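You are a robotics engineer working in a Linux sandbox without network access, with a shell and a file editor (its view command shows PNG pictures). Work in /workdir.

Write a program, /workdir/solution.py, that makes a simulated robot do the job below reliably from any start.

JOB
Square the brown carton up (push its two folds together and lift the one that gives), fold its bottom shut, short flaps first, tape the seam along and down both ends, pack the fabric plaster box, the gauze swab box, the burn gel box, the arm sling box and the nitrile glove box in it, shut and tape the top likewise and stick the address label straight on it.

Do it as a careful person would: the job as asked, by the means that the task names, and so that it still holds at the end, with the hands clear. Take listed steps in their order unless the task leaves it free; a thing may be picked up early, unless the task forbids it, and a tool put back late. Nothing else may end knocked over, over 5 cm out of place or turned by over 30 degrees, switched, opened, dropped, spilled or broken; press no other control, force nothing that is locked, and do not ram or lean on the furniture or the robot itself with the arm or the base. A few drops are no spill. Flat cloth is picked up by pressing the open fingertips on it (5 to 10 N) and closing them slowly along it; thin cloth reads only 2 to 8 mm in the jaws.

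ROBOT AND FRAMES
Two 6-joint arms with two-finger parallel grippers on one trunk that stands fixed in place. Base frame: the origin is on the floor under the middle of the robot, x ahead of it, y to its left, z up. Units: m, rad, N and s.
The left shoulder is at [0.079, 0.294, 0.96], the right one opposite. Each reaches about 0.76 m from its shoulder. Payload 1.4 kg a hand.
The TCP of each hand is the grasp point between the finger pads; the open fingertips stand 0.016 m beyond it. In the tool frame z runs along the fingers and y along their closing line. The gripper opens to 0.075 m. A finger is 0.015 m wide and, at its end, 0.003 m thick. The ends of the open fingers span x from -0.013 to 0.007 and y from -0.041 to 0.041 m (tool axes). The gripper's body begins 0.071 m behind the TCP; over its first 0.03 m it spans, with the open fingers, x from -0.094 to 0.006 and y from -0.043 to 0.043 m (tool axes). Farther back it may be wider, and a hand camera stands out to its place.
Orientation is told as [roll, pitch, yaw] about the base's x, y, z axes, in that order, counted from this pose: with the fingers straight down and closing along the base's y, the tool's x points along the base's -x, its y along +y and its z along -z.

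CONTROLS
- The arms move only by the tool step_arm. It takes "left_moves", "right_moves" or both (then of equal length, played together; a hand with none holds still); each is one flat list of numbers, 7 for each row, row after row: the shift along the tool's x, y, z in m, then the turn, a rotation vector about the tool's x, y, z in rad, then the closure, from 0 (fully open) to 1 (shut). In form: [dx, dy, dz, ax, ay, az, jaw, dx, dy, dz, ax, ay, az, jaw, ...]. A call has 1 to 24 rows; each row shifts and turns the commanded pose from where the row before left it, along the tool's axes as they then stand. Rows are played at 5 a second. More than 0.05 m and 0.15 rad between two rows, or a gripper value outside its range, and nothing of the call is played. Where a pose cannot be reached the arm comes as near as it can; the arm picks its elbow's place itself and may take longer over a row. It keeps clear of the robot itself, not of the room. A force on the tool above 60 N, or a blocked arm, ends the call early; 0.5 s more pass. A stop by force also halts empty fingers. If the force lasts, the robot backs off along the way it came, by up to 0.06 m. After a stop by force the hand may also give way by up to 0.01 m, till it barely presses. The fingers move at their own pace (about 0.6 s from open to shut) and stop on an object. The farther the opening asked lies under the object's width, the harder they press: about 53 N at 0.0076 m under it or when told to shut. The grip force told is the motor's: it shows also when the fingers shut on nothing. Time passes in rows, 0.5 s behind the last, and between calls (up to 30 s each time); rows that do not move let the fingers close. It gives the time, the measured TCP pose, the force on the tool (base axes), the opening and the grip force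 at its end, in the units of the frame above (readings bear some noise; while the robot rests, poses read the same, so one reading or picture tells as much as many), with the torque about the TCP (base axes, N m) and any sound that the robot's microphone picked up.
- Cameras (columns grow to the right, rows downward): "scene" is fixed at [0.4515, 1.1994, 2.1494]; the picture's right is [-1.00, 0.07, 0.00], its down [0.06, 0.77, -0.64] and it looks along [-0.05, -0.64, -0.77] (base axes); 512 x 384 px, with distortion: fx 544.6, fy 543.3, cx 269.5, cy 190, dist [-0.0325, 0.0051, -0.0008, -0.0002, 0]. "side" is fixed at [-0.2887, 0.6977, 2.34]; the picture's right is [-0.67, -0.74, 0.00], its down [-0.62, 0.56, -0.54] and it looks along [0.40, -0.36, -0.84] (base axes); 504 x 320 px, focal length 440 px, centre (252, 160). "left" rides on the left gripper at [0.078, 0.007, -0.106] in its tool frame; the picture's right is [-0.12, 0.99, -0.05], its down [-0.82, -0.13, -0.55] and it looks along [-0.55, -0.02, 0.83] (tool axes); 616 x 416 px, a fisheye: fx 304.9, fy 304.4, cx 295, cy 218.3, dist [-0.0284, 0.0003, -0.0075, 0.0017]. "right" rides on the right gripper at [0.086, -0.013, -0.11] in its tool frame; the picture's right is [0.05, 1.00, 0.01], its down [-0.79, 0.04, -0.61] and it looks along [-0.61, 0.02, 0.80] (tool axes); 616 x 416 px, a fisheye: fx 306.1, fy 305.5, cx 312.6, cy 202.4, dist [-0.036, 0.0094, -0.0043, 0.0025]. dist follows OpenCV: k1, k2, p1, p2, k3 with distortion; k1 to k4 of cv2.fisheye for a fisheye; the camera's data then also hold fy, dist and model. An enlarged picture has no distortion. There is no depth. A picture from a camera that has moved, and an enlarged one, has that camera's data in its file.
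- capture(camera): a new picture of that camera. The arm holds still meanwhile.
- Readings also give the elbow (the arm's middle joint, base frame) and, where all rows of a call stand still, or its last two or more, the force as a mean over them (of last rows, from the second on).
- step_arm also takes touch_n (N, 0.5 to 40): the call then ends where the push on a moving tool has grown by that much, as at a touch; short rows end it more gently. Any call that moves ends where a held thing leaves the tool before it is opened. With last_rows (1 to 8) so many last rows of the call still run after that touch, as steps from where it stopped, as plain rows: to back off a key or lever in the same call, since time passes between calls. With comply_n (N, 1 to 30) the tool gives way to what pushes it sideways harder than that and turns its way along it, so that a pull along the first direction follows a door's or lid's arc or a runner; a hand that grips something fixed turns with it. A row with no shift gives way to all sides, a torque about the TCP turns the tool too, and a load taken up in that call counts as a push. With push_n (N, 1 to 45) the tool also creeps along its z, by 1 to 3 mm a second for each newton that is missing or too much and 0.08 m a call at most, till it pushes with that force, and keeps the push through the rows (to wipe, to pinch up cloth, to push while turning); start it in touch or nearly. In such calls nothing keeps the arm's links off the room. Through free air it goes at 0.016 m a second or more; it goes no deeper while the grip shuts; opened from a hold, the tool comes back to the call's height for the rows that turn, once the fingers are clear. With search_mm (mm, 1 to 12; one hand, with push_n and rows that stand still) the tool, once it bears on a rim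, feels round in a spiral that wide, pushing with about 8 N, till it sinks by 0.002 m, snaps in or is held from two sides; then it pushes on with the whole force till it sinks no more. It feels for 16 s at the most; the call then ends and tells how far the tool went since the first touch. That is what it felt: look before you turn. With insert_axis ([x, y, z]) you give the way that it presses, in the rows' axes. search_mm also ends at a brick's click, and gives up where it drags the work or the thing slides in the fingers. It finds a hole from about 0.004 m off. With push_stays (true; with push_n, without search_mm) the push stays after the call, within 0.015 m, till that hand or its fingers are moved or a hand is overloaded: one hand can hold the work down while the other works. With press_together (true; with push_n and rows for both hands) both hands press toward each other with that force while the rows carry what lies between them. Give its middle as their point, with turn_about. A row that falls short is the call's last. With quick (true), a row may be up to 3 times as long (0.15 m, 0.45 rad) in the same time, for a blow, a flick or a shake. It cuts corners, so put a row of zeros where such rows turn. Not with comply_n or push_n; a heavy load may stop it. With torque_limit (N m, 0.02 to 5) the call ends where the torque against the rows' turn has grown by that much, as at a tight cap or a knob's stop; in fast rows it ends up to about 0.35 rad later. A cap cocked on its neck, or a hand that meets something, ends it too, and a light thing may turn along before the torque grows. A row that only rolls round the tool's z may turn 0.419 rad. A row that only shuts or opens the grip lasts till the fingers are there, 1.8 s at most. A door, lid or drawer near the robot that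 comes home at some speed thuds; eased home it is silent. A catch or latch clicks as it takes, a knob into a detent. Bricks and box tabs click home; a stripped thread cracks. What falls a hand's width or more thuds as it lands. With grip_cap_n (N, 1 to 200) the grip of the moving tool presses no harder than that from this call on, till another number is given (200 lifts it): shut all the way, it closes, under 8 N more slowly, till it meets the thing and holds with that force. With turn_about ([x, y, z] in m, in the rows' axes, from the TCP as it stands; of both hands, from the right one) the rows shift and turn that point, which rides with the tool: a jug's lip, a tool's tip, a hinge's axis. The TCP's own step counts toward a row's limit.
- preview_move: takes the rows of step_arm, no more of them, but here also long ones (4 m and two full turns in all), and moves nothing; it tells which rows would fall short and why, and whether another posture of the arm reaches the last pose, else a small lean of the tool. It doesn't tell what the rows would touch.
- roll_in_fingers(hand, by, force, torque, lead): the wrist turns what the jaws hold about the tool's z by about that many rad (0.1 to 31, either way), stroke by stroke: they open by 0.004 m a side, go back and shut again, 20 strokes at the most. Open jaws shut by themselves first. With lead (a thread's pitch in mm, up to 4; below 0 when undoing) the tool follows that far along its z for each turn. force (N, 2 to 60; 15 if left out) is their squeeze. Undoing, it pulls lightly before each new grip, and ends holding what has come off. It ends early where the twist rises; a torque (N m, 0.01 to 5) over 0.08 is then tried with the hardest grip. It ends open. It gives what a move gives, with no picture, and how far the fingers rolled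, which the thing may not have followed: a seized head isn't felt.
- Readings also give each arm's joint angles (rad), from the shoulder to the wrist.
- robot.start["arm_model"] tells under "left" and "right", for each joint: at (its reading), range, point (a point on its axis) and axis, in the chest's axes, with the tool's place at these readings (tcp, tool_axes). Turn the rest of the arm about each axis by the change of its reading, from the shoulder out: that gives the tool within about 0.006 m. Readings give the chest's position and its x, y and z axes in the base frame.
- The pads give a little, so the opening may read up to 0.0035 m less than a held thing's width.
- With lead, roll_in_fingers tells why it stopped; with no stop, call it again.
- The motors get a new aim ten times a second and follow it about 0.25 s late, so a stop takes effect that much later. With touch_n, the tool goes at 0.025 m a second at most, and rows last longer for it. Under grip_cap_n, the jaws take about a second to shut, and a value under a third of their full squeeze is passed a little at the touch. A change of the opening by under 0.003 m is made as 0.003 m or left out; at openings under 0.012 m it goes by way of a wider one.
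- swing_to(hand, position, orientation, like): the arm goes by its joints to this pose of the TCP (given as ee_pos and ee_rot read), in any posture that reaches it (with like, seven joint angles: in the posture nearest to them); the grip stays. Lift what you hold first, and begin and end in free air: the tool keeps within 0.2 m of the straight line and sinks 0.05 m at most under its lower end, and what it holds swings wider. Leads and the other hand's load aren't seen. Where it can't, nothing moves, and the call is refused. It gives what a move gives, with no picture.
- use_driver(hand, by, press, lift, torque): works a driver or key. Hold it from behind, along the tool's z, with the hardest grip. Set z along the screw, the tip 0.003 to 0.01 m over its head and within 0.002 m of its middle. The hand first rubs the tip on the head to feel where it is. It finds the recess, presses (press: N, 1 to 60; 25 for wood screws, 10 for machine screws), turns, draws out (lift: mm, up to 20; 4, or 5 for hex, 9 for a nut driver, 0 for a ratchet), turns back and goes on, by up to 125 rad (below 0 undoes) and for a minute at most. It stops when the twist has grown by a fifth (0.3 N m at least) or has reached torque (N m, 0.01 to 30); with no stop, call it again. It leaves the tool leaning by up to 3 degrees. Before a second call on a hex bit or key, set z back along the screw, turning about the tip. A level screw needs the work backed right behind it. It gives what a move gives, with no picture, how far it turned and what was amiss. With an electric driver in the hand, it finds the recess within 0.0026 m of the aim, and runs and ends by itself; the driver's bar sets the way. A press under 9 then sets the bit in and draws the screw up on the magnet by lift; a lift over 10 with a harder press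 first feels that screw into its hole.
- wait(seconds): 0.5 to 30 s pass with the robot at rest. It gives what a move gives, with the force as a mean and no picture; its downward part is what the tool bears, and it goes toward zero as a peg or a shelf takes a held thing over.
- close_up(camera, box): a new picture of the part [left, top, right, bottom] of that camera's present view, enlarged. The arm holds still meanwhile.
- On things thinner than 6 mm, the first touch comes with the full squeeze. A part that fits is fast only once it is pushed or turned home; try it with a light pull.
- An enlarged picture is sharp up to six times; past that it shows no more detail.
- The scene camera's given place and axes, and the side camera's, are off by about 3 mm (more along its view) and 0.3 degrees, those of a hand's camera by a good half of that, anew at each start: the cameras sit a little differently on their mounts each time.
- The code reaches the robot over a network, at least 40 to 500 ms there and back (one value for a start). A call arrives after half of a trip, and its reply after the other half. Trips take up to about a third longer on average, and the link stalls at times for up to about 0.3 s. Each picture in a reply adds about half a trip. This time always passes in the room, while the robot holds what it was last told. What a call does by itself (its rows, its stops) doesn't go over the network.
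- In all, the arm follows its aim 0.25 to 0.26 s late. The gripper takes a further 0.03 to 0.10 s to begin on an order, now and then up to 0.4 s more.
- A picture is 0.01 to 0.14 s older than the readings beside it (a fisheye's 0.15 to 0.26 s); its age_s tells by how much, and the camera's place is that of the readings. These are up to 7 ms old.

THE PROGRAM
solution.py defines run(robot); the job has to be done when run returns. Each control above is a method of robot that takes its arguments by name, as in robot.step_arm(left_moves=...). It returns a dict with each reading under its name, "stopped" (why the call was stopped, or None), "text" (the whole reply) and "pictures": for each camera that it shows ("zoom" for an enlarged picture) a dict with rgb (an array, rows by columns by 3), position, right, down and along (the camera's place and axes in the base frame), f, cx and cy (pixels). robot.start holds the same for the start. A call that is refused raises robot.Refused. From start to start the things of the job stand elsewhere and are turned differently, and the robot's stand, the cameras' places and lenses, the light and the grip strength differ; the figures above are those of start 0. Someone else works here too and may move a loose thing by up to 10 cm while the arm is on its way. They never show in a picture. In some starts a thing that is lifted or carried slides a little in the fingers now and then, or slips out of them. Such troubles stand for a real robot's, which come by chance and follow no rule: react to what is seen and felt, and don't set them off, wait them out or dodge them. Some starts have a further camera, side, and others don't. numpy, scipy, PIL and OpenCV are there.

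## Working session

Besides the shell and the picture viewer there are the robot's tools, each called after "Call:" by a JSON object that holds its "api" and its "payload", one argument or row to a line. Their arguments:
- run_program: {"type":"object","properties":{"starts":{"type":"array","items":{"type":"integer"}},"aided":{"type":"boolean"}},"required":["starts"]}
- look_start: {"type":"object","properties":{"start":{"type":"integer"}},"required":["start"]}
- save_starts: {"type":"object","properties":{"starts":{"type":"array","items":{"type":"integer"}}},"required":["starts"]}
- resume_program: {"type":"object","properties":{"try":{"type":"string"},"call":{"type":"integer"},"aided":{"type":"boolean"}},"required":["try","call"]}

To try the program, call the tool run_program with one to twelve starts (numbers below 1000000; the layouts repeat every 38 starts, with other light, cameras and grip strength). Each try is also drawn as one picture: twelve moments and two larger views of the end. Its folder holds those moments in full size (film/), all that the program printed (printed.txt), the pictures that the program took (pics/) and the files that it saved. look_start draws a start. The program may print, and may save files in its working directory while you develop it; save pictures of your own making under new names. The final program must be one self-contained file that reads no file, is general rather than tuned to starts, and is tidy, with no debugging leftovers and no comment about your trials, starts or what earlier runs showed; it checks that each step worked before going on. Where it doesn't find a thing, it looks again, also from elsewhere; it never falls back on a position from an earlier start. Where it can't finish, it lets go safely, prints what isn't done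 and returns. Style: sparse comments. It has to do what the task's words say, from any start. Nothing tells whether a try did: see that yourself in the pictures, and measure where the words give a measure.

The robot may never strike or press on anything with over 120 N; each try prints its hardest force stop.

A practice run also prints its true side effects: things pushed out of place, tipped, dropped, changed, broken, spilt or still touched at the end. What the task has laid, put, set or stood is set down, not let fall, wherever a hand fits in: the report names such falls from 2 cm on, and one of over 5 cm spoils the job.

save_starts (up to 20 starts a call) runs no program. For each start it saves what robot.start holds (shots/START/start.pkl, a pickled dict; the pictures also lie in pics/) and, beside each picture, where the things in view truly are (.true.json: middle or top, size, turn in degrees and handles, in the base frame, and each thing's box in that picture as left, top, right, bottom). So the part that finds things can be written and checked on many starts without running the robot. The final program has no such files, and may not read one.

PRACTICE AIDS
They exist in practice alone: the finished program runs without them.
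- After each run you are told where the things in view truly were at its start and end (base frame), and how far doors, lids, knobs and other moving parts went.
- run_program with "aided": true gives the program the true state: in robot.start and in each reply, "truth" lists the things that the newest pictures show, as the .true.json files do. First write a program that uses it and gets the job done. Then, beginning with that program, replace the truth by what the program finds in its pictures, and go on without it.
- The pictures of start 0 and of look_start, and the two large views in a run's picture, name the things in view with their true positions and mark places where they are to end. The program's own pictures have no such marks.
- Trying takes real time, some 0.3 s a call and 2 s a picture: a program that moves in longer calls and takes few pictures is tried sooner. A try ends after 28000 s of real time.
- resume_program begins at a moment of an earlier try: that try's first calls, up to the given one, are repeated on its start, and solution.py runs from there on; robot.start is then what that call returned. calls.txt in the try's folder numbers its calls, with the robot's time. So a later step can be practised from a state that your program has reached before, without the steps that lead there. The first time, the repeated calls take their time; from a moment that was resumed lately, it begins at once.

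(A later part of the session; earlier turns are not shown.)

```bash
cd /workdir; cat src/40_plan.py src/42_survey.py src/45_things.py
```

```text
# ---------------------------------------------------------------- planning

TRUNK = [Block(pose((-0.07, 0, 0.86)), (0.42, 0.9, 0.09)), Block(pose((-0.07, 0, 0.45)), (0.36, 0.36, 0.8))]


def all_axes(steepest=1.75, step=0.22):
    """Tool axes spread evenly over the directions from straight down to a little above level."""
    out = []
    for tilt in np.arange(0, steepest, step):
        for bearing in np.linspace(0, 2 * np.pi, max(1, round(2 * np.pi * np.sin(tilt) / step)), endpoint=False):
            lean = turn(turn(Z, bearing) @ Y, -tilt) @ DOWN
            out += list(lean @ turn(Z, np.arange(20) * np.pi / 10))
    return np.array(out)


ANY_AXES = all_axes()


def facing(direction, within):
    return ANY_AXES[ANY_AXES[:, :, 2] @ unit(direction) > np.cos(within)]


def touching(place, axes, point=TIP):
    """Tool poses that bring a point of the tool to a place."""
    return pose(place, axes) @ pose(-np.asarray(point))


def pinches(places, closing, step=0.12):
    """Tool poses at the places that close along a direction."""
    axes = aim(closing, vec(0.31, 0.47, 0.83))[:, [1, 2, 0]] @ turn(Y, np.arange(0, 2 * np.pi, step))
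    axes = np.vstack([axes, axes @ turn(Z, np.pi)])
    return pose(np.reshape(places, (-1, 1, 3)), axes).reshape(-1, 4, 4)


def unease(hand, T, obstacles, gap, room=0.015):
    """Cost of tool poses for being near joint limits or obstacles; over 100 where they cannot be taken."""
    q, margin = hand.joints(T)
    cost = np.where(margin > 0.05, 0.03 / np.maximum(margin, 0.05) ** 1.5 + 0.05 * norm(q[..., 4:]) ** 2, 1e4)
    usable = cost < 100
    if obstacles and usable.any():
        clear = clearance(hand.balls(q[usable], gap), obstacles, room)
        cost[usable] += 4 * (1 - clear / room) ** 2 + 100 * (clear < 0)
    return cost


def best_way(hand, stations, gap, liking=0.0, room=0.015, steady=3.0):
    """One pose from each station's (poses, obstacles), turning little between them. Returns the poses and their cost."""
    total, trail, last = None, [], None
    for T, obstacles in stations:
        if not len(T):
            return [], np.inf
        cost = unease(hand, T, obstacles, gap, room) + liking
        keep = np.argsort(cost)[:400]
        T, cost = T[keep], cost[keep]
        if last is None:
            total, back = cost, None
        else:
            turning = cdist(T[:, :3, :3].reshape(-1, 9), last[:, :3, :3].reshape(-1, 9)) / np.sqrt(2)
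            through = total + steady * turning * (1 + 3 * turning)
            total, back = cost + through.min(axis=1), through.argmin(axis=1)
        trail.append((T, back))
        last = T
    k, way = total.argmin(), []
    for T, back in trail[::-1]:
        way.append(T[k])
        k = None if back is None else back[k]
    return way[::-1], total.min()


def feasible(plan, cost, what):
    if cost >= 100:
        raise NoRoom("there is no room to " + what)
    return plan


def passes(check, *arguments):
    try:
        check(*arguments)
    except NoRoom:
        return False
    return True


def route(hand, start, end, obstacles, gap, room=0.025):
    """Joint angles along a free way from start to end, or None."""
    weights = vec(0.45, 0.4, 0.35, 0.25, 0.2, 0.1)
    at_ends = np.minimum(clearance(hand.balls(np.array([start, end]), gap), obstacles) - 0.002, room)

    def free(q):
        needed = np.minimum((at_ends + 0.15 * cdist(q * weights, [start * weights, end * weights])).min(axis=1), room)
        return clearance(hand.balls(q, gap), obstacles) >= needed

    def line(a, b):
        return np.linspace(a, b, int(norm((b - a) * weights) / 0.012) + 2)

    if free(line(start, end)).all():
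        return line(start, end)
    random = np.random.default_rng(0)
    backed = [hand.joints(shifted(T, up * Z) @ pose((0, 0, -back))) for T in hand.tool([start, end])
              for up, back in product((0, 0.03, 0.07, 0.14), (0, 0.03, 0.07, 0.12))]
    for count, spread in ((150, 0.3), (500, 0.55)):
        nodes = start + random.uniform(-0.15, 1.15, (count, 1)).clip(0, 1) * (end - start)
        nodes += random.normal(0, spread, (count, 6)) * random.uniform(0.2, 1, (count, 1))
        nodes = np.vstack([nodes.clip(LOW + 0.1, HIGH - 0.1)] + [q.clip(LOW + 0.05, HIGH - 0.05) for q, _ in backed])
        nodes = np.vstack([start, end, nodes[free(nodes) & (norm(hand.joints(hand.tool(nodes))[0] - nodes) < 1e-3)]])
        length = cdist(nodes * weights, nodes * weights) + 0.01
        checked = set()
        for _ in range(2 * count):
            far, before = dijkstra(length, indices=1, return_predecessors=True)
            if np.isinf(far[0]):
                break
            path = [0]
            while path[-1] != 1:
                path.append(before[path[-1]])
            for a, b in zip(path, path[1:]):
                if (a, b) not in checked and not free(line(nodes[a], nodes[b])).all():
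                    length[a, b] = length[b, a] = 0
                    break
                checked.add((a, b))
            else:
                return np.vstack([line(nodes[a], nodes[b]) for a, b in zip(path, path[1:])])
    return None


def travel(rig, hand, T, obstacles, gap=None):
    """Take a hand through free air to a pose."""
    if gap is not None and abs(gap - hand.goal.gap) > 0.002:
        rig.grip(hand, gap)
    obstacles = [*obstacles, *TRUNK, rig.other(hand).obstacle()]
    start = np.clip(hand.joints(hand.goal.T)[0], LOW, HIGH)
    way = route(hand, start, hand.joints(T)[0], obstacles, None)
    if way is None:
        raise Failed("the %s arm finds no free way" % hand.name)
    hand.trim = np.zeros(6)
    rig.go(hand, *hand.tool(way[:0:-3][::-1]), speed=0.15 if hand.thing else 0.22, spin=0.7)


def way_out(hand, T, obstacles, gap=None, way=None, room=0.028):
    """Poses that lead from this one into free air, about backwards or about in a given direction."""
    leans = np.array([(0, 0, 1)] + [(r * np.cos(a), r * np.sin(a), 1) for r in (0.35, 0.9) for a in np.arange(8) * np.pi / 4])
    steps = 0.012 * leans @ aim(-T[:3, 2] if way is None else way, vec(0.31, 0.47, 0.83)).T
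    poses, clear = [T], [-1.0]
    while clear[-1] < room and len(poses) < 20:
        wanted = shifted(poses[-1], steps)
        q = hand.joints(wanted)[0].clip(LOW + 0.04, HIGH - 0.04)
        free = clearance(hand.balls(q, gap), obstacles, room)
        k = np.argmax(free - 0.004 * norm(leans[:, :2]) - 3 * norm((hand.tool(q) - wanted)[:, :3, 3]))
        poses.append(hand.tool(q[k]))
        clear.append(free[k])
    return poses[:np.argmax(clear) + 1]


def hover(rig, hand, T, obstacles, gap=None, way=None):
    """Travel to where the way out of a pose ends. Returns the way in."""
    poses = way_out(hand, T, [*obstacles, *TRUNK], gap, way)
    travel(rig, hand, poses[-1], obstacles, gap)
    return poses[-2::-1]


def reach(rig, hand, T, obstacles, gap=None, way=None):
    rig.go(hand, *hover(rig, hand, T, obstacles, gap, way), speed=0.07)
    rig.settle(hand, 0.002)


def withdraw(rig, hand, obstacles, way=None):
    hand.trim = np.zeros(6)
    rig.go(hand, *way_out(hand, hand.goal.T, [*obstacles, *TRUNK], None, way)[1:], speed=0.085)


def make_way(rig, hand, obstacles):
    if norm((hand.goal.T - hand.park)[:3, 3]) > 0.01:
        travel(rig, hand, hand.park, obstacles)


# ---------------------------------------------------------------- looking around

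# x, y (towards the hand's own side), z, roll, pitch, yaw of the left hand; the right one mirrors them
OUTLOOKS = ((0.34, 0.33, 0.96, 0.5, -0.03, 0.2), (0.38, 0.30, 0.93, -0.15, -0.1, -1.3),
            (0.30, 0.22, 0.99, -0.5, -0.1, 0.2), (0.42, 0.22, 0.98, 0.3, -0.5, -0.7),
            (0.38, 0.25, 0.93, -0.1, 0.0, 1.2), (0.38, 0.02, 0.98, -0.2, -0.2, -0.1),
            (0.36, -0.10, 0.95, -0.6, -0.3, 0.2), (0.33, 0.05, 0.92, 0.4, -0.2, -1.5),
            (0.28, 0.15, 0.93, 0.1, 0.1, -0.3))
NEAREST_WALL = Block(pose((0.5, -0.95, 1)), (3, 1, 2))


def choose_parking(rig, walls):
    """Poses beside the work that leave the scene camera the best view, and turn the hands' cameras to the work."""
    work = np.array(list(product(np.linspace(0.28, 0.62, 5), np.linspace(-0.5, 0.5, 11), (0.8,))))
    for hand in rig.hands:
        poses = []
        for bearing, out in product((1.0, 1.4, 0.6, 1.8, 0.2), (0.24, 0.16)):
            T = pose(hand.base * (1, 1, 0) + turn(Z, bearing * hand.side) @ vec(out, 0, 1.02), facing(-Z, 0.7))
            cameras = T @ hand.mount
            askance = norm(cameras[:, :3, 2] - unit(work.mean(axis=0) - cameras[:, :3, 3]))
            poses.append(T[np.argmin(unease(hand, T, [], None) + 6 * askance ** 2)])
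        poses = np.array(poses)
        balls = hand.balls(hand.joints(poses)[0], OPEN_WIDTH)
        hidden = [Cluster(own).hides(rig.fixed["scene"].T[:3, 3], work) @ (1 + 2 * (np.abs(work[:, 1]) < 0.25)) for own in balls]
        hand.park = poses[np.argmin(hidden + np.arange(len(poses)) - 1e4 * clearance(balls, walls + TRUNK, 0.035))]


def survey(rig):
    """Look at the bench from many sides and calibrate. Returns the views and the points found in them."""
    choose_parking(rig, [NEAREST_WALL])
    for hand in rig.hands:
        rig.swing(hand, hand.park)
    views = []
    for name in rig.fixed:
        views.append(rig.look(name))
        for y in (-0.35, 0, 0.35):
            views.append(rig.look(name, Block(pose((0.5, y, 0.8)), vec(0.5, 0.4, 0)).corners))
    for hand in rig.hands:
        lags = []
        for x, y, z, roll, pitch, yaw in OUTLOOKS:
            axes = Rotation.from_euler("xyz", (roll * hand.side, pitch, yaw * hand.side)).as_matrix() @ DOWN
            T = pose((x, y * hand.side, z), axes)
            if rig.swing(hand, hand.tool(hand.joints(T)[0] + 0.03 * vec(1, 1, -1, 1, 1, 1) * (-1) ** len(lags))):
                rig.go(hand, T, speed=0.03, rest=2)
                views.append(rig.look(hand.name))
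                views[-1].q = hand.q
                lags.append((hand.joints(hand.order)[0] - hand.q) * hand.heading)
        if len(lags) < 4:
            raise Failed("the %s arm cannot look around" % hand.name)
        hand.stiction = np.clip(np.mean(lags, axis=0), 0.4 * STICTION, 2 * STICTION)
        rig.swing(hand, hand.park)
    views = [view for view in views if view]
    return views, calibrate(rig, views)


# ---------------------------------------------------------------- the things

CARD = 0.003
LENGTH, WIDTH, FLAP = 0.22, 0.15, 0.076
HALF, HALF_WIDTH = 0.1135, 0.0785
LONG_PIVOT, SHORT_PIVOT = 0.0505, 0.047
WALLS = ("front", "right", "back", "left")
BOTTOM, TOP = -1, 1
FLAPS = list(product(WALLS, (BOTTOM, TOP)))
FLAT = np.pi / 2

BROWN = Colour((0.15, -0.24), (0.33, -0.52), 0.05)
WHITE = Colour((-0.01, -0.02), (0.04, -0.07), 0.05, 5.0)
RED = Colour((0.45, -0.07), (1.15, -0.15), 0.12)


def nudged(T, x):
    """Shifted by x[:3] and turned about z, y and x by as much as follows."""
    return pose(T[:3, 3] + x[:3], exp(np.r_[x[3:6], 0, 0][2::-1]) @ T[:3, :3])


def doubt(place, shear=0.02, bottom=0.03, top=0.03):
    """How far a carton may be from where it is thought to be, and its flaps from their angles."""
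    return vec(place, place, 0.001, 7 * place, shear, *[bottom, top] * 4)


def lowest(thing):
    return min(block.corners[:, 2].min() for block in thing.blocks())


def resting(thing, T, height):
    thing = replace(thing, T=T)
    return replace(thing, T=shifted(T, (height - lowest(thing)) * Z))


@dataclass
class Thing:
    """A rigid thing: the parts that have its colour, its other parts with clear edges, and the rest of its bulk."""
    name: str
    colour: Colour
    coloured: list
    plain: list = ()
    bulk: list = ()
    T: np.ndarray = field(default_factory=pose)
    mass: float = 0.0
    spread = vec(0.006, 0.006, 0.0007, 0.08)

    def _placed(self, parts):
        return [replace(part, T=self.T @ part.T) for part in parts]

    def painted(self):
        return self._placed(self.coloured)

    def shape(self):
        return self._placed([*self.coloured, *self.plain])

    def blocks(self):
        return self.shape() + self._placed(self.bulk)

    def varied(self, x):
        return replace(self, T=nudged(self.T, x))

    @property
    def size(self):
        return self.coloured[0].size


class Box(Thing):
    opening, squeeze, half_turn = OPEN_WIDTH, 9.0, np.pi / 2

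    def holds(self):
        """Tool poses across the box's width, in its frame, and how much each is disliked."""
        along, tilt = np.array(list(product((0, 0.14, 0.28, -0.22), np.arange(-8, 4) * 0.15))).T
        holds = pose(along[:, None] * self.size * X + (self.size[2] / 2 - 0.003) * Z, turn(Y, tilt) @ DOWN)
        return np.vstack([holds, pose(axes=turn(Z, np.pi)) @ holds]), np.tile(2 * np.abs(along) + np.sin(tilt) ** 2, 2)

    def balls(self):
        radius = self.size[2] / 2
        x, y, _ = np.maximum(self.size / 2 - 0.8 * radius, 0)
        return np.vstack([string((-x, side, 0), (x, side, 0), radius, 3) for side in (-y, y)])

    def varied(self, x):
        return replace(self, T=nudged(self.T, x[:6]), coloured=[Block(pose(), self.size * (1 + np.sum(x[6:])))])


class Gun(Thing):
    """The tape gun lies on its side: x runs to its nose, z up from the middle of the roll."""
    opening, squeeze, half_turn = 0.06, 200, np.pi

    def holds(self):
        """Those with the tool's x to the nose are fit for taping."""
        tilt, flip = np.array(list(product((0.2, 0.35, 0.05, -0.15, 0.55, 0.75, -0.35), (1, -1)))).T
        return pose((-0.05, -0.017, -0.004), [aim(-Z + np.tan(t) * X, f * X) for t, f in zip(tilt, flip)]), 4 * (tilt - 0.2) ** 2

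    def balls(self):
        return np.vstack([string((-0.14, -0.017, 0), (-0.04, -0.017, 0), 0.017, 5), string((0.1, -0.04, 0), (0.125, -0.045, 0), 0.033, 2),
                          [(*(ROLL + 0.026 * turn(Z, k * np.pi / 4) @ X), 0.033) for k in range(8)]])


class Label(Thing):
    """x runs from the free end to the end that rests on the feeder."""
    opening, squeeze, half_turn = 0.04, 200, np.pi / 2

    def holds(self):
        bearing, flip = np.array(list(product(np.arange(-0.9, 0.91, 0.15), (1, -1)))).T
        return pose((-0.045, 0, 0), [aim(turn(Z, b) @ X - 0.1 * Z, f * turn(Z, b) @ Y) for b, f in zip(bearing, flip)]), 3 * bearing ** 2

    def balls(self):
        return np.vstack([string((-0.02, y, 0), (0.04, y, -0.025), 0.01, 3) for y in (-0.024, 0.024)])


@dataclass
class Carton:
    """x runs from the left wall to the right one, y to the front wall, z to the top; shear is 90 degrees when square."""
    T: np.ndarray
    shear: float = np.pi / 2
    folds: dict = field(default_factory=dict)
    name, colour, half_turn, spread = "carton", BROWN, np.pi / 2, doubt(0.006)

    def wall(self, name):
        """A frame in the wall's middle with y outward and z to the top, and the wall's length."""
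        slant = WIDTH * vec(np.cos(self.shear), -np.sin(self.shear), 0)
        corners = vec(-LENGTH / 2, WIDTH / 2, 0) + np.array([0 * X, LENGTH * X, LENGTH * X + slant, slant, 0 * X])
        a, b = corners[WALLS.index(name):][:2]
        return self.T @ pose((a + b) / 2, aim(Z, b - a)) @ pose((0, 0.002, 0)), norm(b - a)

    def flap(self, name, end, fold=None):
        """A frame in the middle of the flap's crease with y out of its outer face and z to its free edge."""
        T, length = self.wall(name)
        fold = self.folds.get((name, end), 0) if fold is None else fold
        pivot = LONG_PIVOT if length > 0.2 else SHORT_PIVOT
        return T @ pose((0, 0, end * pivot), np.diag([end, 1, end]) @ turn(X, fold)), length - 0.006

    def folds_at(self):
        """The middles of the two edges along which the carton was laid flat."""
        return at(self.T, [(-LENGTH / 2, WIDTH / 2, 0),
                           (LENGTH / 2 + WIDTH * np.cos(self.shear), WIDTH * (0.5 - np.sin(self.shear)), 0)])

    def folded(self, end, **folds):
        return replace(self, folds={**self.folds, **{(name, end): fold for name, fold in folds.items()}})

    def panels(self):
        out = {}
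        for name in WALLS:
            T, length = self.wall(name)
            out[name] = Block(T, vec(length, CARD, 2 * (LONG_PIVOT if length > 0.2 else SHORT_PIVOT)))
            for end in (BOTTOM, TOP):
                T, length = self.flap(name, end)
                out[name, end] = Block(T @ pose((0, 0, FLAP / 2)), vec(length, CARD, FLAP))
        return out

    def blocks(self, *touched, slack=0.012):
        return [replace(block, slack=slack * (key in touched)) for key, block in self.panels().items()]

    shape = painted = blocks

    def varied(self, x):
        folds = {flap: self.folds.get(flap, 0) + change for flap, change in zip(FLAPS, x[5:])}
        return Carton(nudged(self.T, x[:4]), self.shear + np.sum(x[4:5]), {**self.folds, **folds})


BOXES = [Box(name, colour, [Block(pose(), vec(*size))]) for name, colour, size in (
    ("nitrile glove box", Colour((0.13, 0.28), (0.32, 0.7)), (0.077, 0.046, 0.031)),
    ("arm sling box", Colour((-0.45, 0), (-1.1, 0)), (0.077, 0.05, 0.029)),
    ("burn gel box", RED, (0.091, 0.033, 0.029)),
    ("fabric plaster box", Colour((0.27, -0.36), (0.6, -0.9)), (0.082, 0.048, 0.025)),
    ("gauze swab box", WHITE, (0.067, 0.052, 0.036)))]

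ROLL, ROLLER, ROLLER_RADIUS = vec(0.0355, 0.01, 0), vec(0.1415, -0.049, 0), 0.012
GUN = Gun("tape gun", RED, [Block(pose((-0.0875, -0.017, 0.001)), vec(0.127, 0.021, 0.029)), Drum(pose(ROLL), vec(0.072, 0.072, 0.048))],
          [Drum(pose(ROLL), vec(0.107, 0.107, 0.048)), Drum(pose(ROLLER - 0.002 * Z), vec(0.023, 0.023, 0.052))],
          [Block(pose((0.11, -0.039, -0.002)), vec(0.08, 0.044, 0.054))], mass=0.48)
LABEL = Label("address label", WHITE, [Block(pose(), vec(0.096, 0.064, 0))])
FEEDER = Label("label feeder", WHITE, LABEL.coloured, [Block(pose((0.039, 0, -0.038)), vec(0.106, 0.118, 0.073))])
LEAFLET = Thing("leaflet", WHITE, [Block(pose(axes=turn(Y, 0.532)) @ pose((0, 0, 0.1505)), vec(0.002, 0.42, 0.301))], (),
                [Block(pose((0.105, 0, 0.01)), vec(0.18, 0.4, 0.02))])
TABLE = Thing("table", WHITE, [Block(pose(), vec(0.541, 1.096, 0))])
```

```bash
cd /workdir; cat src/47_bench.py src/50_handling.py src/55_square.py
```

```text
# ---------------------------------------------------------------- finding the things

IN_HAND = vec(0.004, 0.004, 0.004, 0.04, 0.04, 0.04)


def corners_of(parts, margin=0.0):
    return np.vstack([replace(part, size=part.size + 2 * margin).corners for part in parts])


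class Bench:
    """What is known of the table and the things on it."""

    def __init__(self, rig, views, points):
        self.rig, self.things, self.walls, self.zones, self.packed = rig, {}, [], [], {}
        self.area = Block(pose((0.6, 0, 0.8)), vec(1.0, 1.9, 0.8))
        self.table = np.percentile(points[np.all(np.abs(points - (0.45, 0, 0.75)) < (0.3, 0.6, 0.15), axis=1), 2], 25) - 0.015
        flat = Carton(pose(axes=aim(X, -Y)), rad(2))
        flat = self.discover(views, replace(flat, T=shifted(flat.T, -flat.folds_at().mean(axis=0))), 0.9, (0.006, 0.006, 0.006, 0.02))
        self.table = lowest(flat)

        chart = Chart(views, self.area, self.table, TRUNK, 0.02)
        tints = chart.tones[(chart.weights > 0.02) & (norm(chart.points - flat.T[:3, 3]) < 0.3), 1:]
        tint = np.median(tints[tints[:, 1] - tints[:, 0] > 0.12], axis=0)
        self.discover(views, replace(TABLE, colour=Colour(0.85 * tint, 1.3 * tint, 0.04)), 0.6, (0.01, 0.01, 0.001, 0.02))
        self.set_table(self.things.pop(TABLE.name))

        self.discover(views, LEAFLET, 0.8, (0.015, 0.015, 0.001, 0.04))
        self.discover(views, FEEDER, 1.2, (0.006, 0.006, 0.002, 0.08))
        self.discover(views, GUN, np.pi, (0.006, 0.006, 0.002, 0.05))
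        for box in BOXES:
            self.discover(views, box, np.pi / 2, (0.005, 0.005, 0.002, 0.1, 0, 0, 0.03))

    def set_table(self, top):
        """The table stands in a corner, with walls behind it and at its right end."""
        self.area = Block(top.T, top.size + 0.8 * Z)
        self.top = Block(pose((*top.T[:2, 3], self.table - 0.05), top.T[:3, :3]), top.size + 0.1 * Z)
        self.walls = [Block(top.T @ pose(side * (top.size / 2 + 0.05)), 3 - 2.9 * np.abs(side)) for side in (X, -Y)]
        choose_parking(self.rig, self.walls)

    @property
    def carton(self):
        return self.things[Carton.name]

    @property
    def gun(self):
        return self.things[GUN.name]

    @property
    def boxes(self):
        return [thing for thing in self.things.values() if isinstance(thing, Box)]

    def note(self, thing):
        self.things[thing.name] = thing
        return thing

    def others(self, *things):
        left_out = [thing.name for thing in (*things, *(hand.thing for hand in self.rig.hands)) if thing]
        return [block for name, thing in self.things.items() if name not in left_out for block in thing.blocks()]

    def room(self, *things):
        """All obstacles but the given things and those in the hands, the table first."""
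        return [self.top, *self.walls, *self.others(*things)]

    def kept_free(self, thing):
        return [zone for user, zone in self.zones if user != thing.name]

    def margin(self, points):
        """How far points are inside the table's edges."""
        return (self.top.size / 2 - np.abs(at(inv(self.top.T), points[..., :3])))[..., :2].min(axis=-1)

    def places(self, yaws, step=0.025):
        """Level frames all over the part of the table that is within reach."""
        spots = np.array(list(product(np.arange(0.22, 0.7, step), np.arange(-0.75, 0.75, step), [self.table])))
        return pose(spots[self.margin(spots) > 0.03, None], turn(Z, yaws)).reshape(-1, 4, 4)

    def fitted(self, views, thing, spread):
        """The thing as the pictures show it, and how sure that is: 1 is enough."""
        hiders = self.others(thing) + TRUNK
        found, support = fit(views, thing, np.asarray(spread), hiders)
        share = found.colour.share(views, found.painted(), hiders)
        if DEBUG: DEBUG(self, views, thing, found, support, share)
        return found, support / 0.27 * min(share / 0.35, 1)

    def likeliest(self, views, guesses, spread):
        return max((self.fitted(views, guess, spread) for guess in guesses), key=lambda pair: pair[1])

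    def candidates(self, views, thing, most_yaw):
        """Where on the table the thing may be, as it now stands but turned by up to so much."""
        thing = resting(thing, pose(axes=thing.T[:3, :3]), self.table)
        corners = corners_of(thing.painted())
        radius, low, high = norm(corners[:, :2]).max(), corners[:, 2].min(), corners[:, 2].max()
        cell = 0.005 if radius < 0.18 else 0.01
        levels = np.linspace(low, high, 3) if high - low > 0.07 else [min(part.corners[:, 2].max() for part in thing.painted())]
        charts = [Chart(views, self.area, level, self.others(thing) + TRUNK, cell) for level in levels]
        for T in search(charts, thing.colour, thing.painted(), np.arange(-most_yaw, most_yaw, 1.5 * cell / radius)):
            yield replace(thing, T=T @ thing.T)

    def discover(self, views, thing, most_yaw, spread):
        """Find a thing for the first time."""
        for side in (1, -1, 0):
            found, sure = self.likeliest(views, self.candidates(views, thing, most_yaw), spread)
            if sure >= 1:
                return self.note(found)
            if side and LEAFLET.name in self.things:
                views += self.peek(replace(found, T=pose(at(self.area.T, (0, 0.35 * side, 0.03)))))
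        raise Failed("the %s is not to be found" % thing.name)

    def pictures(self, guesses, margin):
        """Enlarged pictures of a thing from the cameras that have the best view of it."""
        points, hiders = edges_of(guesses[0].shape())[:, :3], self.others(guesses[0]) + TRUNK
        corners = np.vstack([corners_of(guess.shape(), margin) for guess in guesses])
        shares = {name: self.rig.camera(name).sees(points, hiders).mean() for name in (*self.rig.fixed, "left", "right")}
        views, total = [], 0.0
        for name in sorted(shares, key=lambda name: -shares[name] - 0.3 * (name in self.rig.fixed)):
            if shares[name] > 0.25 and total < 1.2:
                views.append(self.rig.look(name, corners))
                total += shares[name]
        return [view for view in views if view]

    def peek(self, thing):
        """Bring an empty hand's camera to where it has a new view of a thing. Returns the whole picture in a list."""
        middle, points, room = thing.T[:3, 3], edges_of(thing.shape())[::3, :3], self.room()
        eyes = middle + np.array([turn(Z, bearing) @ vec(-out, 0, up) for bearing, (out, up)
                                  in product(np.arange(-1.8, 1.81, 0.45), ((0.1, 0.3), (0.22, 0.28), (0.33, 0.26)))])
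        cameras = np.array([pose(eye, aim(middle - eye, Z) @ turn(Z, np.arange(12) * np.pi / 6) @ turn(X, -0.3)) for eye in eyes])
        hidden = [np.any([hider.hides(eye, points) for hider in self.others(thing)], axis=0).mean() for eye in eyes]
        plans = []
        for hand in self.rig.hands:
            T = cameras @ inv(hand.mount)
            cost = unease(hand, T, room + TRUNK + [self.rig.other(hand).obstacle()], OPEN_WIDTH, 0.05)
            cost += (20 * vec(*hidden) + 8 * (norm(eyes - hand.lens.T[:3, 3]) < 0.12))[:, None] + 100 * hand.busy
            plans.append((cost.min(), hand, T.reshape(-1, 4, 4)[cost.argmin()]))
        cost, hand, T = min(plans, key=lambda plan: plan[0])
        if cost >= 100:
            return []
        travel(self.rig, hand, T, room)
        self.rig.grip(hand, OPEN_WIDTH)
        return [self.rig.look(hand.name)]

    def glance(self, *guesses, spread=None):
        """Look at a thing where it should be, without moving. Returns it as it is, or None."""
        spread = guesses[0].spread if spread is None else spread
        views = self.pictures(guesses, 0.01 + 2 * spread[0])
        found, sure = self.likeliest(views, guesses, spread)
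        if spread[0] > 0.008:
            found, sure = self.fitted(views, found, 0.5 * spread)
        return found if sure >= 1 else None

    def seek(self, *guesses, spread=None):
        """Search the table for a thing, if need be from other places."""
        spread = guesses[0].spread if spread is None else spread
        for attempt in range(4):
            if attempt:
                self.peek(guesses[0])
            near = Block(pose(guesses[0].T[:3, 3]), vec(0.45, 0.45 + 0.3 * attempt, 0.1)).corners
            views = [self.rig.look(name, near) for name in self.rig.fixed] + [self.rig.look(hand.name) for hand in self.rig.hands]
            views = [view for view in views if view]
            candidates = [candidate for guess in guesses for candidate in self.candidates(views, guess, guess.half_turn)]
            best, sure = self.likeliest(views, [guesses[0], *candidates], spread)
            found = sure > 0.7 and self.glance(best, spread=spread)
            if found:
                return self.note(found)
        raise Failed("the %s is not to be found" % guesses[0].name)

    def find(self, *guesses, spread=None):
        return self.note(self.glance(*guesses, spread=spread) or self.seek(*guesses, spread=spread))

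    def confirm(self, thing):
        """Find a thing again just before it is touched."""
        found = self.find(thing)
        if np.any(vec(*apart(found.T, thing.T)) > (0.015, 0.15)):
            raise Moved("the %s is no longer where it was" % thing.name)
        return found

    def see_held(self, hand):
        """Check how a thing sits in the fingers."""
        if hand.gap < 0.5 * hand.thing.size[1]:
            raise Failed("the %s has slipped out of the fingers" % hand.thing.name)
        found = self.glance(replace(hand.thing, T=hand.T @ inv(hand.hold)), spread=IN_HAND)
        if found:
            hand.hold = inv(found.T) @ hand.T

    def review(self):
        """Look whether the loose things are still where they were."""
        views = [self.rig.look(name) for name in (*self.rig.fixed, "left", "right")]
        for thing in (self.gun, *self.boxes):
            hiders, points = self.others(thing) + TRUNK, edges_of(thing.painted())[:, :3]
            clear = [view for view in views if view.sees(points, hiders).mean() > 0.7]
            if clear and thing.colour.share(clear, thing.painted(), hiders) < 0.2:
                self.find(thing)


# ---------------------------------------------------------------- taking and laying

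HANDY = 14.0


def least(costs):
    return np.unravel_index(costs.argmin(), costs.shape)


def grasp_costs(rig, thing, places, room, gap=None):
    """Costs by place, hand and hold. The first obstacle is what the thing rests on."""
    holds, dislike = thing.holds()
    obstacles = room and eased(room[:1], 0.01) + room[1:] + TRUNK
    return np.stack([unease(hand, places[..., None, :, :] @ holds, obstacles, gap or thing.opening) + dislike
                     for hand in rig.hands], axis=-2)


def find_place(rig, bench, thing, first, then, room, shunned=()):
    """Where to lay a thing, given what each grasp costs before and after. Returns the place, the grasp and the cost."""
    places = bench.places(np.arange(-thing.half_turn, thing.half_turn, np.pi / 12)) @ pose((thing.T[2, 3] - bench.table) * Z)
    balls = placed(places, thing.balls())
    clear = clearance(balls, room[1:], 0.04)
    cost = 4 * (1 - clear / 0.04) ** 2 + 3 * norm((places - thing.T)[:, :3, 3]) + 3 * (bench.margin(balls).min(axis=1) < 0.03)
    cost += sum(2.0 * (clearance(balls, other.blocks()) < 0.02) for other in shunned)
    fit_ones = (clear > 0.012) & (bench.margin(places[:, :3, 3]) > 0.04) & (bench.margin(balls).min(axis=1) > -0.01)
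    places, cost = feasible(places[fit_ones], 100 * ~fit_ones.any(), "lay down the " + thing.name), cost[fit_ones]
    for obstacles, most, chance in (([], 300, 3), (room, 1, 0)):
        grasps = grasp_costs(rig, thing, places, obstacles)
        total = cost + (grasps + first).min(axis=(1, 2)) + (grasps + then).min(axis=(1, 2))
        keep = np.argsort(total + chance * np.random.default_rng(0).random(len(total)))[:most]
        places, cost = places[keep], cost[keep]
    return places[0], least(grasps[keep[0]] + first), total.min()


def take(rig, bench, thing, grasp):
    hand, hold = rig.hands[grasp[0]], thing.holds()[0][grasp[1]]
    make_way(rig, rig.other(hand), bench.room())
    hover(rig, hand, thing.T @ hold, bench.room(), thing.opening)
    thing = bench.confirm(thing)
    reach(rig, hand, thing.T @ hold, bench.room(), thing.opening)
    if abs(rig.grip(hand, 0, thing.squeeze) + 0.001 - thing.size[1]) > 0.006:
        raise Failed("the %s was not gripped" % thing.name)
    hand.carry(thing, hold)
    rig.go(hand, shifted(hand.goal.T, 0.015 * Z), speed=0.04)
    withdraw(rig, hand, bench.room(), way=Z)
    if thing.mass:
        rig.go(hand, shifted(hand.goal.T, 0.015 * Z), speed=0.05, rest=2)
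        hand.load = (np.clip(hand.weigh(hand.load[1]), 0.6 * thing.mass, 1.5 * thing.mass), hand.load[1])
    return hand


def lay(rig, bench, hand, place):
    thing, room = replace(hand.thing, T=place), bench.room()
    hover(rig, hand, place @ hand.hold, room, way=Z)
    bench.see_held(hand)
    reach(rig, hand, shifted(place, 0.003 * Z) @ hand.hold, room, way=Z)
    down = place @ hand.hold
    rig.go(hand, down, speed=0.02)
    hand.carry()
    rig.go(hand, down, rest=2)
    rig.grip(hand, min(hand.gap + (0.03 if thing.mass else 0.009), OPEN_WIDTH))
    bench.note(thing)
    withdraw(rig, hand, bench.room(), way=Z)


def draw_nearer(rig, bench, box):
    """Press on a box's nearer end and slide it towards the shoulder; it swings round behind the fingertips."""
    hand = min(rig.hands, key=lambda hand: norm(hand.base - box.T[:3, 3]))
    spot = min(at(box.T, box.size * [(0.2, 0, 0.5), (-0.2, 0, 0.5)]), key=lambda point: norm(point - hand.base))
    steps = turn(Z, vec(0, 0.4, -0.4, 0.8, -0.8)) @ unit((hand.base - spot) * (1, 1, 0)) * vec(0.07, 0.05, 0.03)[:, None, None]
    steps = steps.reshape(-1, 3)
    step = steps[clearance(placed(shifted(box.T, steps), box.balls()), bench.others(box), 0.025).argmax()]
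    stations = [(touching(place, facing(-Z, 1.3)), bench.room(box) + eased(box.blocks(), 0.012)) for place in (spot, spot + step)]
    start, end = feasible(*best_way(hand, stations, 0, steady=20), "reach the " + box.name)
    make_way(rig, rig.other(hand), bench.room())
    reach(rig, hand, shifted(start, 0.025 * Z), bench.room(), 0, way=Z)
    bench.confirm(box)
    rig.go(hand, start, Aim(start, 0, -4 * Z), Aim(end, 0, 2 * unit(step) - 4 * Z), end, speed=0.04)
    bench.note(replace(box, T=shifted(box.T, step)))
    withdraw(rig, hand, bench.room(), way=Z)
    bench.seek(bench.things[box.name])


def put_aside(rig, bench, thing, then):
    """Lay a thing on a free place that suits the next grasp, or at least bring it within reach."""
    first = grasp_costs(rig, thing, thing.T, bench.room(thing))
    if first.min() > 100 and isinstance(thing, Box):
        return draw_nearer(rig, bench, thing)
    place, grasp, cost = find_place(rig, bench, thing, first, then, bench.room(thing) + bench.kept_free(thing))
    lay(rig, bench, take(rig, bench, thing, feasible(grasp, cost, "move the " + thing.name)), place)


def fetch(rig, bench, thing, then):
    """Take a thing with a grasp that costs little afterwards, laying it down in between if need be. Returns the grasp."""
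    for limit in (HANDY, 100, 100, 100):
        thing = bench.things[thing.name]
        total = grasp_costs(rig, thing, thing.T, bench.room(thing)) + then
        if total.min() < min(limit + then.min(), 100):
            take(rig, bench, thing, least(total))
            return least(total)
        put_aside(rig, bench, thing, then)
    raise Failed("the %s cannot be taken as needed" % thing.name)


def bring(rig, bench, thing, places, costs):
    """Bring a thing to one of the places, whose costs are given by place, hand and hold."""
    hand, hold = fetch(rig, bench, thing, feasible(costs.min(axis=0), costs.min(), "lay down the " + thing.name))
    lay(rig, bench, rig.hands[hand], places[costs[:, hand, hold].argmin()])


def put_down(rig, bench, hand):
    """Lay what a hand holds on the nearest free place where it can be taken again."""
    thing = hand.thing
    first = np.full((2, len(thing.holds()[0])), 1e4)
    first[rig.hands.index(hand), norm((thing.holds()[0] - hand.hold).reshape(-1, 16)).argmin()] = 0
    place, _, cost = find_place(rig, bench, thing, first, 0, bench.room() + bench.kept_free(thing))
    lay(rig, bench, hand, place if cost < 100 else thing.T)


def stand_clear(rig, bench):
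    for hand in rig.hands[::-1]:
        make_way(rig, hand, bench.room())


def let_go(rig, bench):
    """Take both hands off the work and park them, empty."""
    rig.move({hand: [hand.T] for hand in rig.hands}, 0.04)
    for hand in rig.hands:
        if hand.thing and hand.gap < 0.5 * hand.thing.size[1]:
            bench.note(replace(hand.thing, T=shifted(hand.thing.T, (hand.T - hand.thing.T)[:3, 3] * (1, 1, 0))))
            hand.carry()
        if not hand.thing and hand.busy:
            rig.grip(hand, min(hand.gap + 0.02, OPEN_WIDTH))
        withdraw(rig, hand, bench.room() + [rig.other(hand).obstacle()], way=0.5 * Z - hand.T[:3, 2])
    for hand in sorted(rig.hands, key=lambda hand: hand.busy):
        if hand.thing:
            put_down(rig, bench, hand)
        make_way(rig, hand, bench.room())
        rig.swing(hand, hand.park)


# ---------------------------------------------------------------- squaring the carton

CREASE = 0.35
TIP_THICKNESS = 0.0032


def corner_first(push, side):
    """Tool axes that lead with the front corner of one fingertip."""
    x, y, z = (ANY_AXES.mT @ push).T * vec(1, side, 1)[:, None]
    return ANY_AXES[(x > 0.15) & (y > 0.15) & (z - 0.14 * y > 0.1)]


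def tip_corner(hand, gap):
    return vec(0.007, -hand.side * (gap / 2 + TIP_THICKNESS), 0.016)


def opening_stages(carton):
    """The lying carton as it slides to the right and opens, to a little past square."""
    shears = [carton.shear] + [shear for shear in rad([32, 60, 85, 108]) if shear > carton.shear + 0.2]
    slides = 0.075 * (np.cos(carton.shear) - np.maximum(np.cos(shears), 0))
    return [replace(carton, T=carton.T @ pose(slide * X), shear=shear) for slide, shear in zip(slides, shears)]


def fold_way(hand, stages, room):
    """Poses that keep a fingertip's corner in a fold. At first the other finger rests on the table and sets its height."""
    k, side = (1 - hand.side) // 2, -hand.side
    height = stages[0].folds_at()[k, 2] - stages[0].folds_at()[0, 2] + 0.0035
    height *= height < 0.025
    gap = max(height / 0.45 - 2 * TIP_THICKNESS, 0)
    stations = []
    for stage in stages:
        fold, opposite = stage.folds_at()[[k, 1 - k]]
        axes = corner_first(unit((opposite - fold) * (1, 1, k)), side)
        if stage is stages[0] and height:
            rise = side * axes[:, 2, 1]
            axes = axes[(rise > 0.3 + 0.2 * (1 - k)) & (rise < 0.6) & (axes[:, 2, 0] < -0.05)]
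        stations.append((touching(fold, axes, tip_corner(hand, gap)), eased(room[:1] + stage.blocks(), 0.004) + room[1:] + TRUNK))
    way, cost = best_way(hand, stations, gap, room=0.008)
    return way, k * max(height / (side * way[0][2, 1] + 1e-9) - 2 * TIP_THICKNESS, 0), cost


def push_folds(rig, bench, force, most):
    """Push the folds together, lifting the right one, and bend the carton on to the given shear, since it springs back."""
    left, right = rig.hands
    room, stages = bench.room(Carton), opening_stages(bench.carton)
    along, axes, corners = bench.carton.T[:3, 0], {}, {}

    def aims(n, push, off=0.0, down=0.0, lift=0.0):
        folds = stages[n].folds_at()
        return {hand: [Aim(touching(fold - off * hand.side * along + lift * Z, axes[hand][n], corners[hand]), None,
                           push * hand.side * unit(folds[1] - folds[0]) - down * (fold[2] < bench.table + 0.025) * Z, corners[hand])]
                for hand, fold in zip(rig.hands, folds) if hand in axes}

    for hand in rig.hands:
        way, gap, cost = fold_way(hand, stages, room)
        axes[hand] = [T[:3, :3] for T in feasible(way, cost, "push the carton's folds")]
        corners[hand] = tip_corner(hand, rig.grip(hand, gap))
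        reach(rig, hand, aims(0, 0, 0.008, lift=0.03)[hand][0].T, bench.room(), way=Z)
    stages = opening_stages(bench.confirm(bench.carton))
    rig.move(aims(0, 0, 0.008, lift=0.008), speed=0.05)
    for hand in rig.hands:
        rig.settle(hand, 0.002)
    rig.move(aims(0, 0, 0.008, 4), speed=0.03)
    for n, stage in enumerate(stages):
        lever = LENGTH * WIDTH * np.sin(stage.shear) / norm(np.subtract(*stage.folds_at()))
        push = force if stage.shear < rad(40) else CREASE / lever
        if n == 0:
            rig.move(aims(0, 0.4 * push, 0, 3), speed=0.02)
        rig.move(aims(n, push, lift=0.003 * (n > 0)), speed=0.06 if n else 0.02)

    last = stages[-1]
    hinge, fold = at(last.T, (LENGTH / 2, WIDTH / 2, 0)), at(right.goal.T, corners[right])

    def bent(shear, down):
        place = hinge + turn(last.T[:3, 2], last.shear - shear) @ (fold - hinge)
        return Aim(touching(place, axes[right][-1], corners[right]), None, -down * (Z + 0.2 * along), corners[right])

    bench.note(replace(last, shear=rad(88)))
    rig.go(right, bent(rad(115), 5), speed=0.04)
    rig.go(left, left.goal.T)
    withdraw(rig, left, room + replace(last, shear=rad(135)).blocks(), way=0.3 * Z - along)
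    rig.go(right, bent(rad(125), 4), bent(most, 5), speed=0.04, rest=12)
    rig.go(right, bent(rad(120), 1.5), bent(rad(105), 1), bent(rad(90), 0), speed=0.04)
    withdraw(rig, right, bench.room(), way=Z + along)
    stand_clear(rig, bench)
    bench.find(bench.carton, *stages[-3::-1], spread=doubt(0.012, 0.12))


def square(rig, bench):
    force, most = 14.0, rad(136)
    for _ in range(4):
        push_folds(rig, bench, force, most)
        if bench.carton.shear > rad(82):
            return
        if bench.carton.shear > rad(68):
            most = min(most + 1.2 * (FLAT - bench.carton.shear), rad(155))
        else:
            force += 3
    raise Failed("the carton does not stay square")
```

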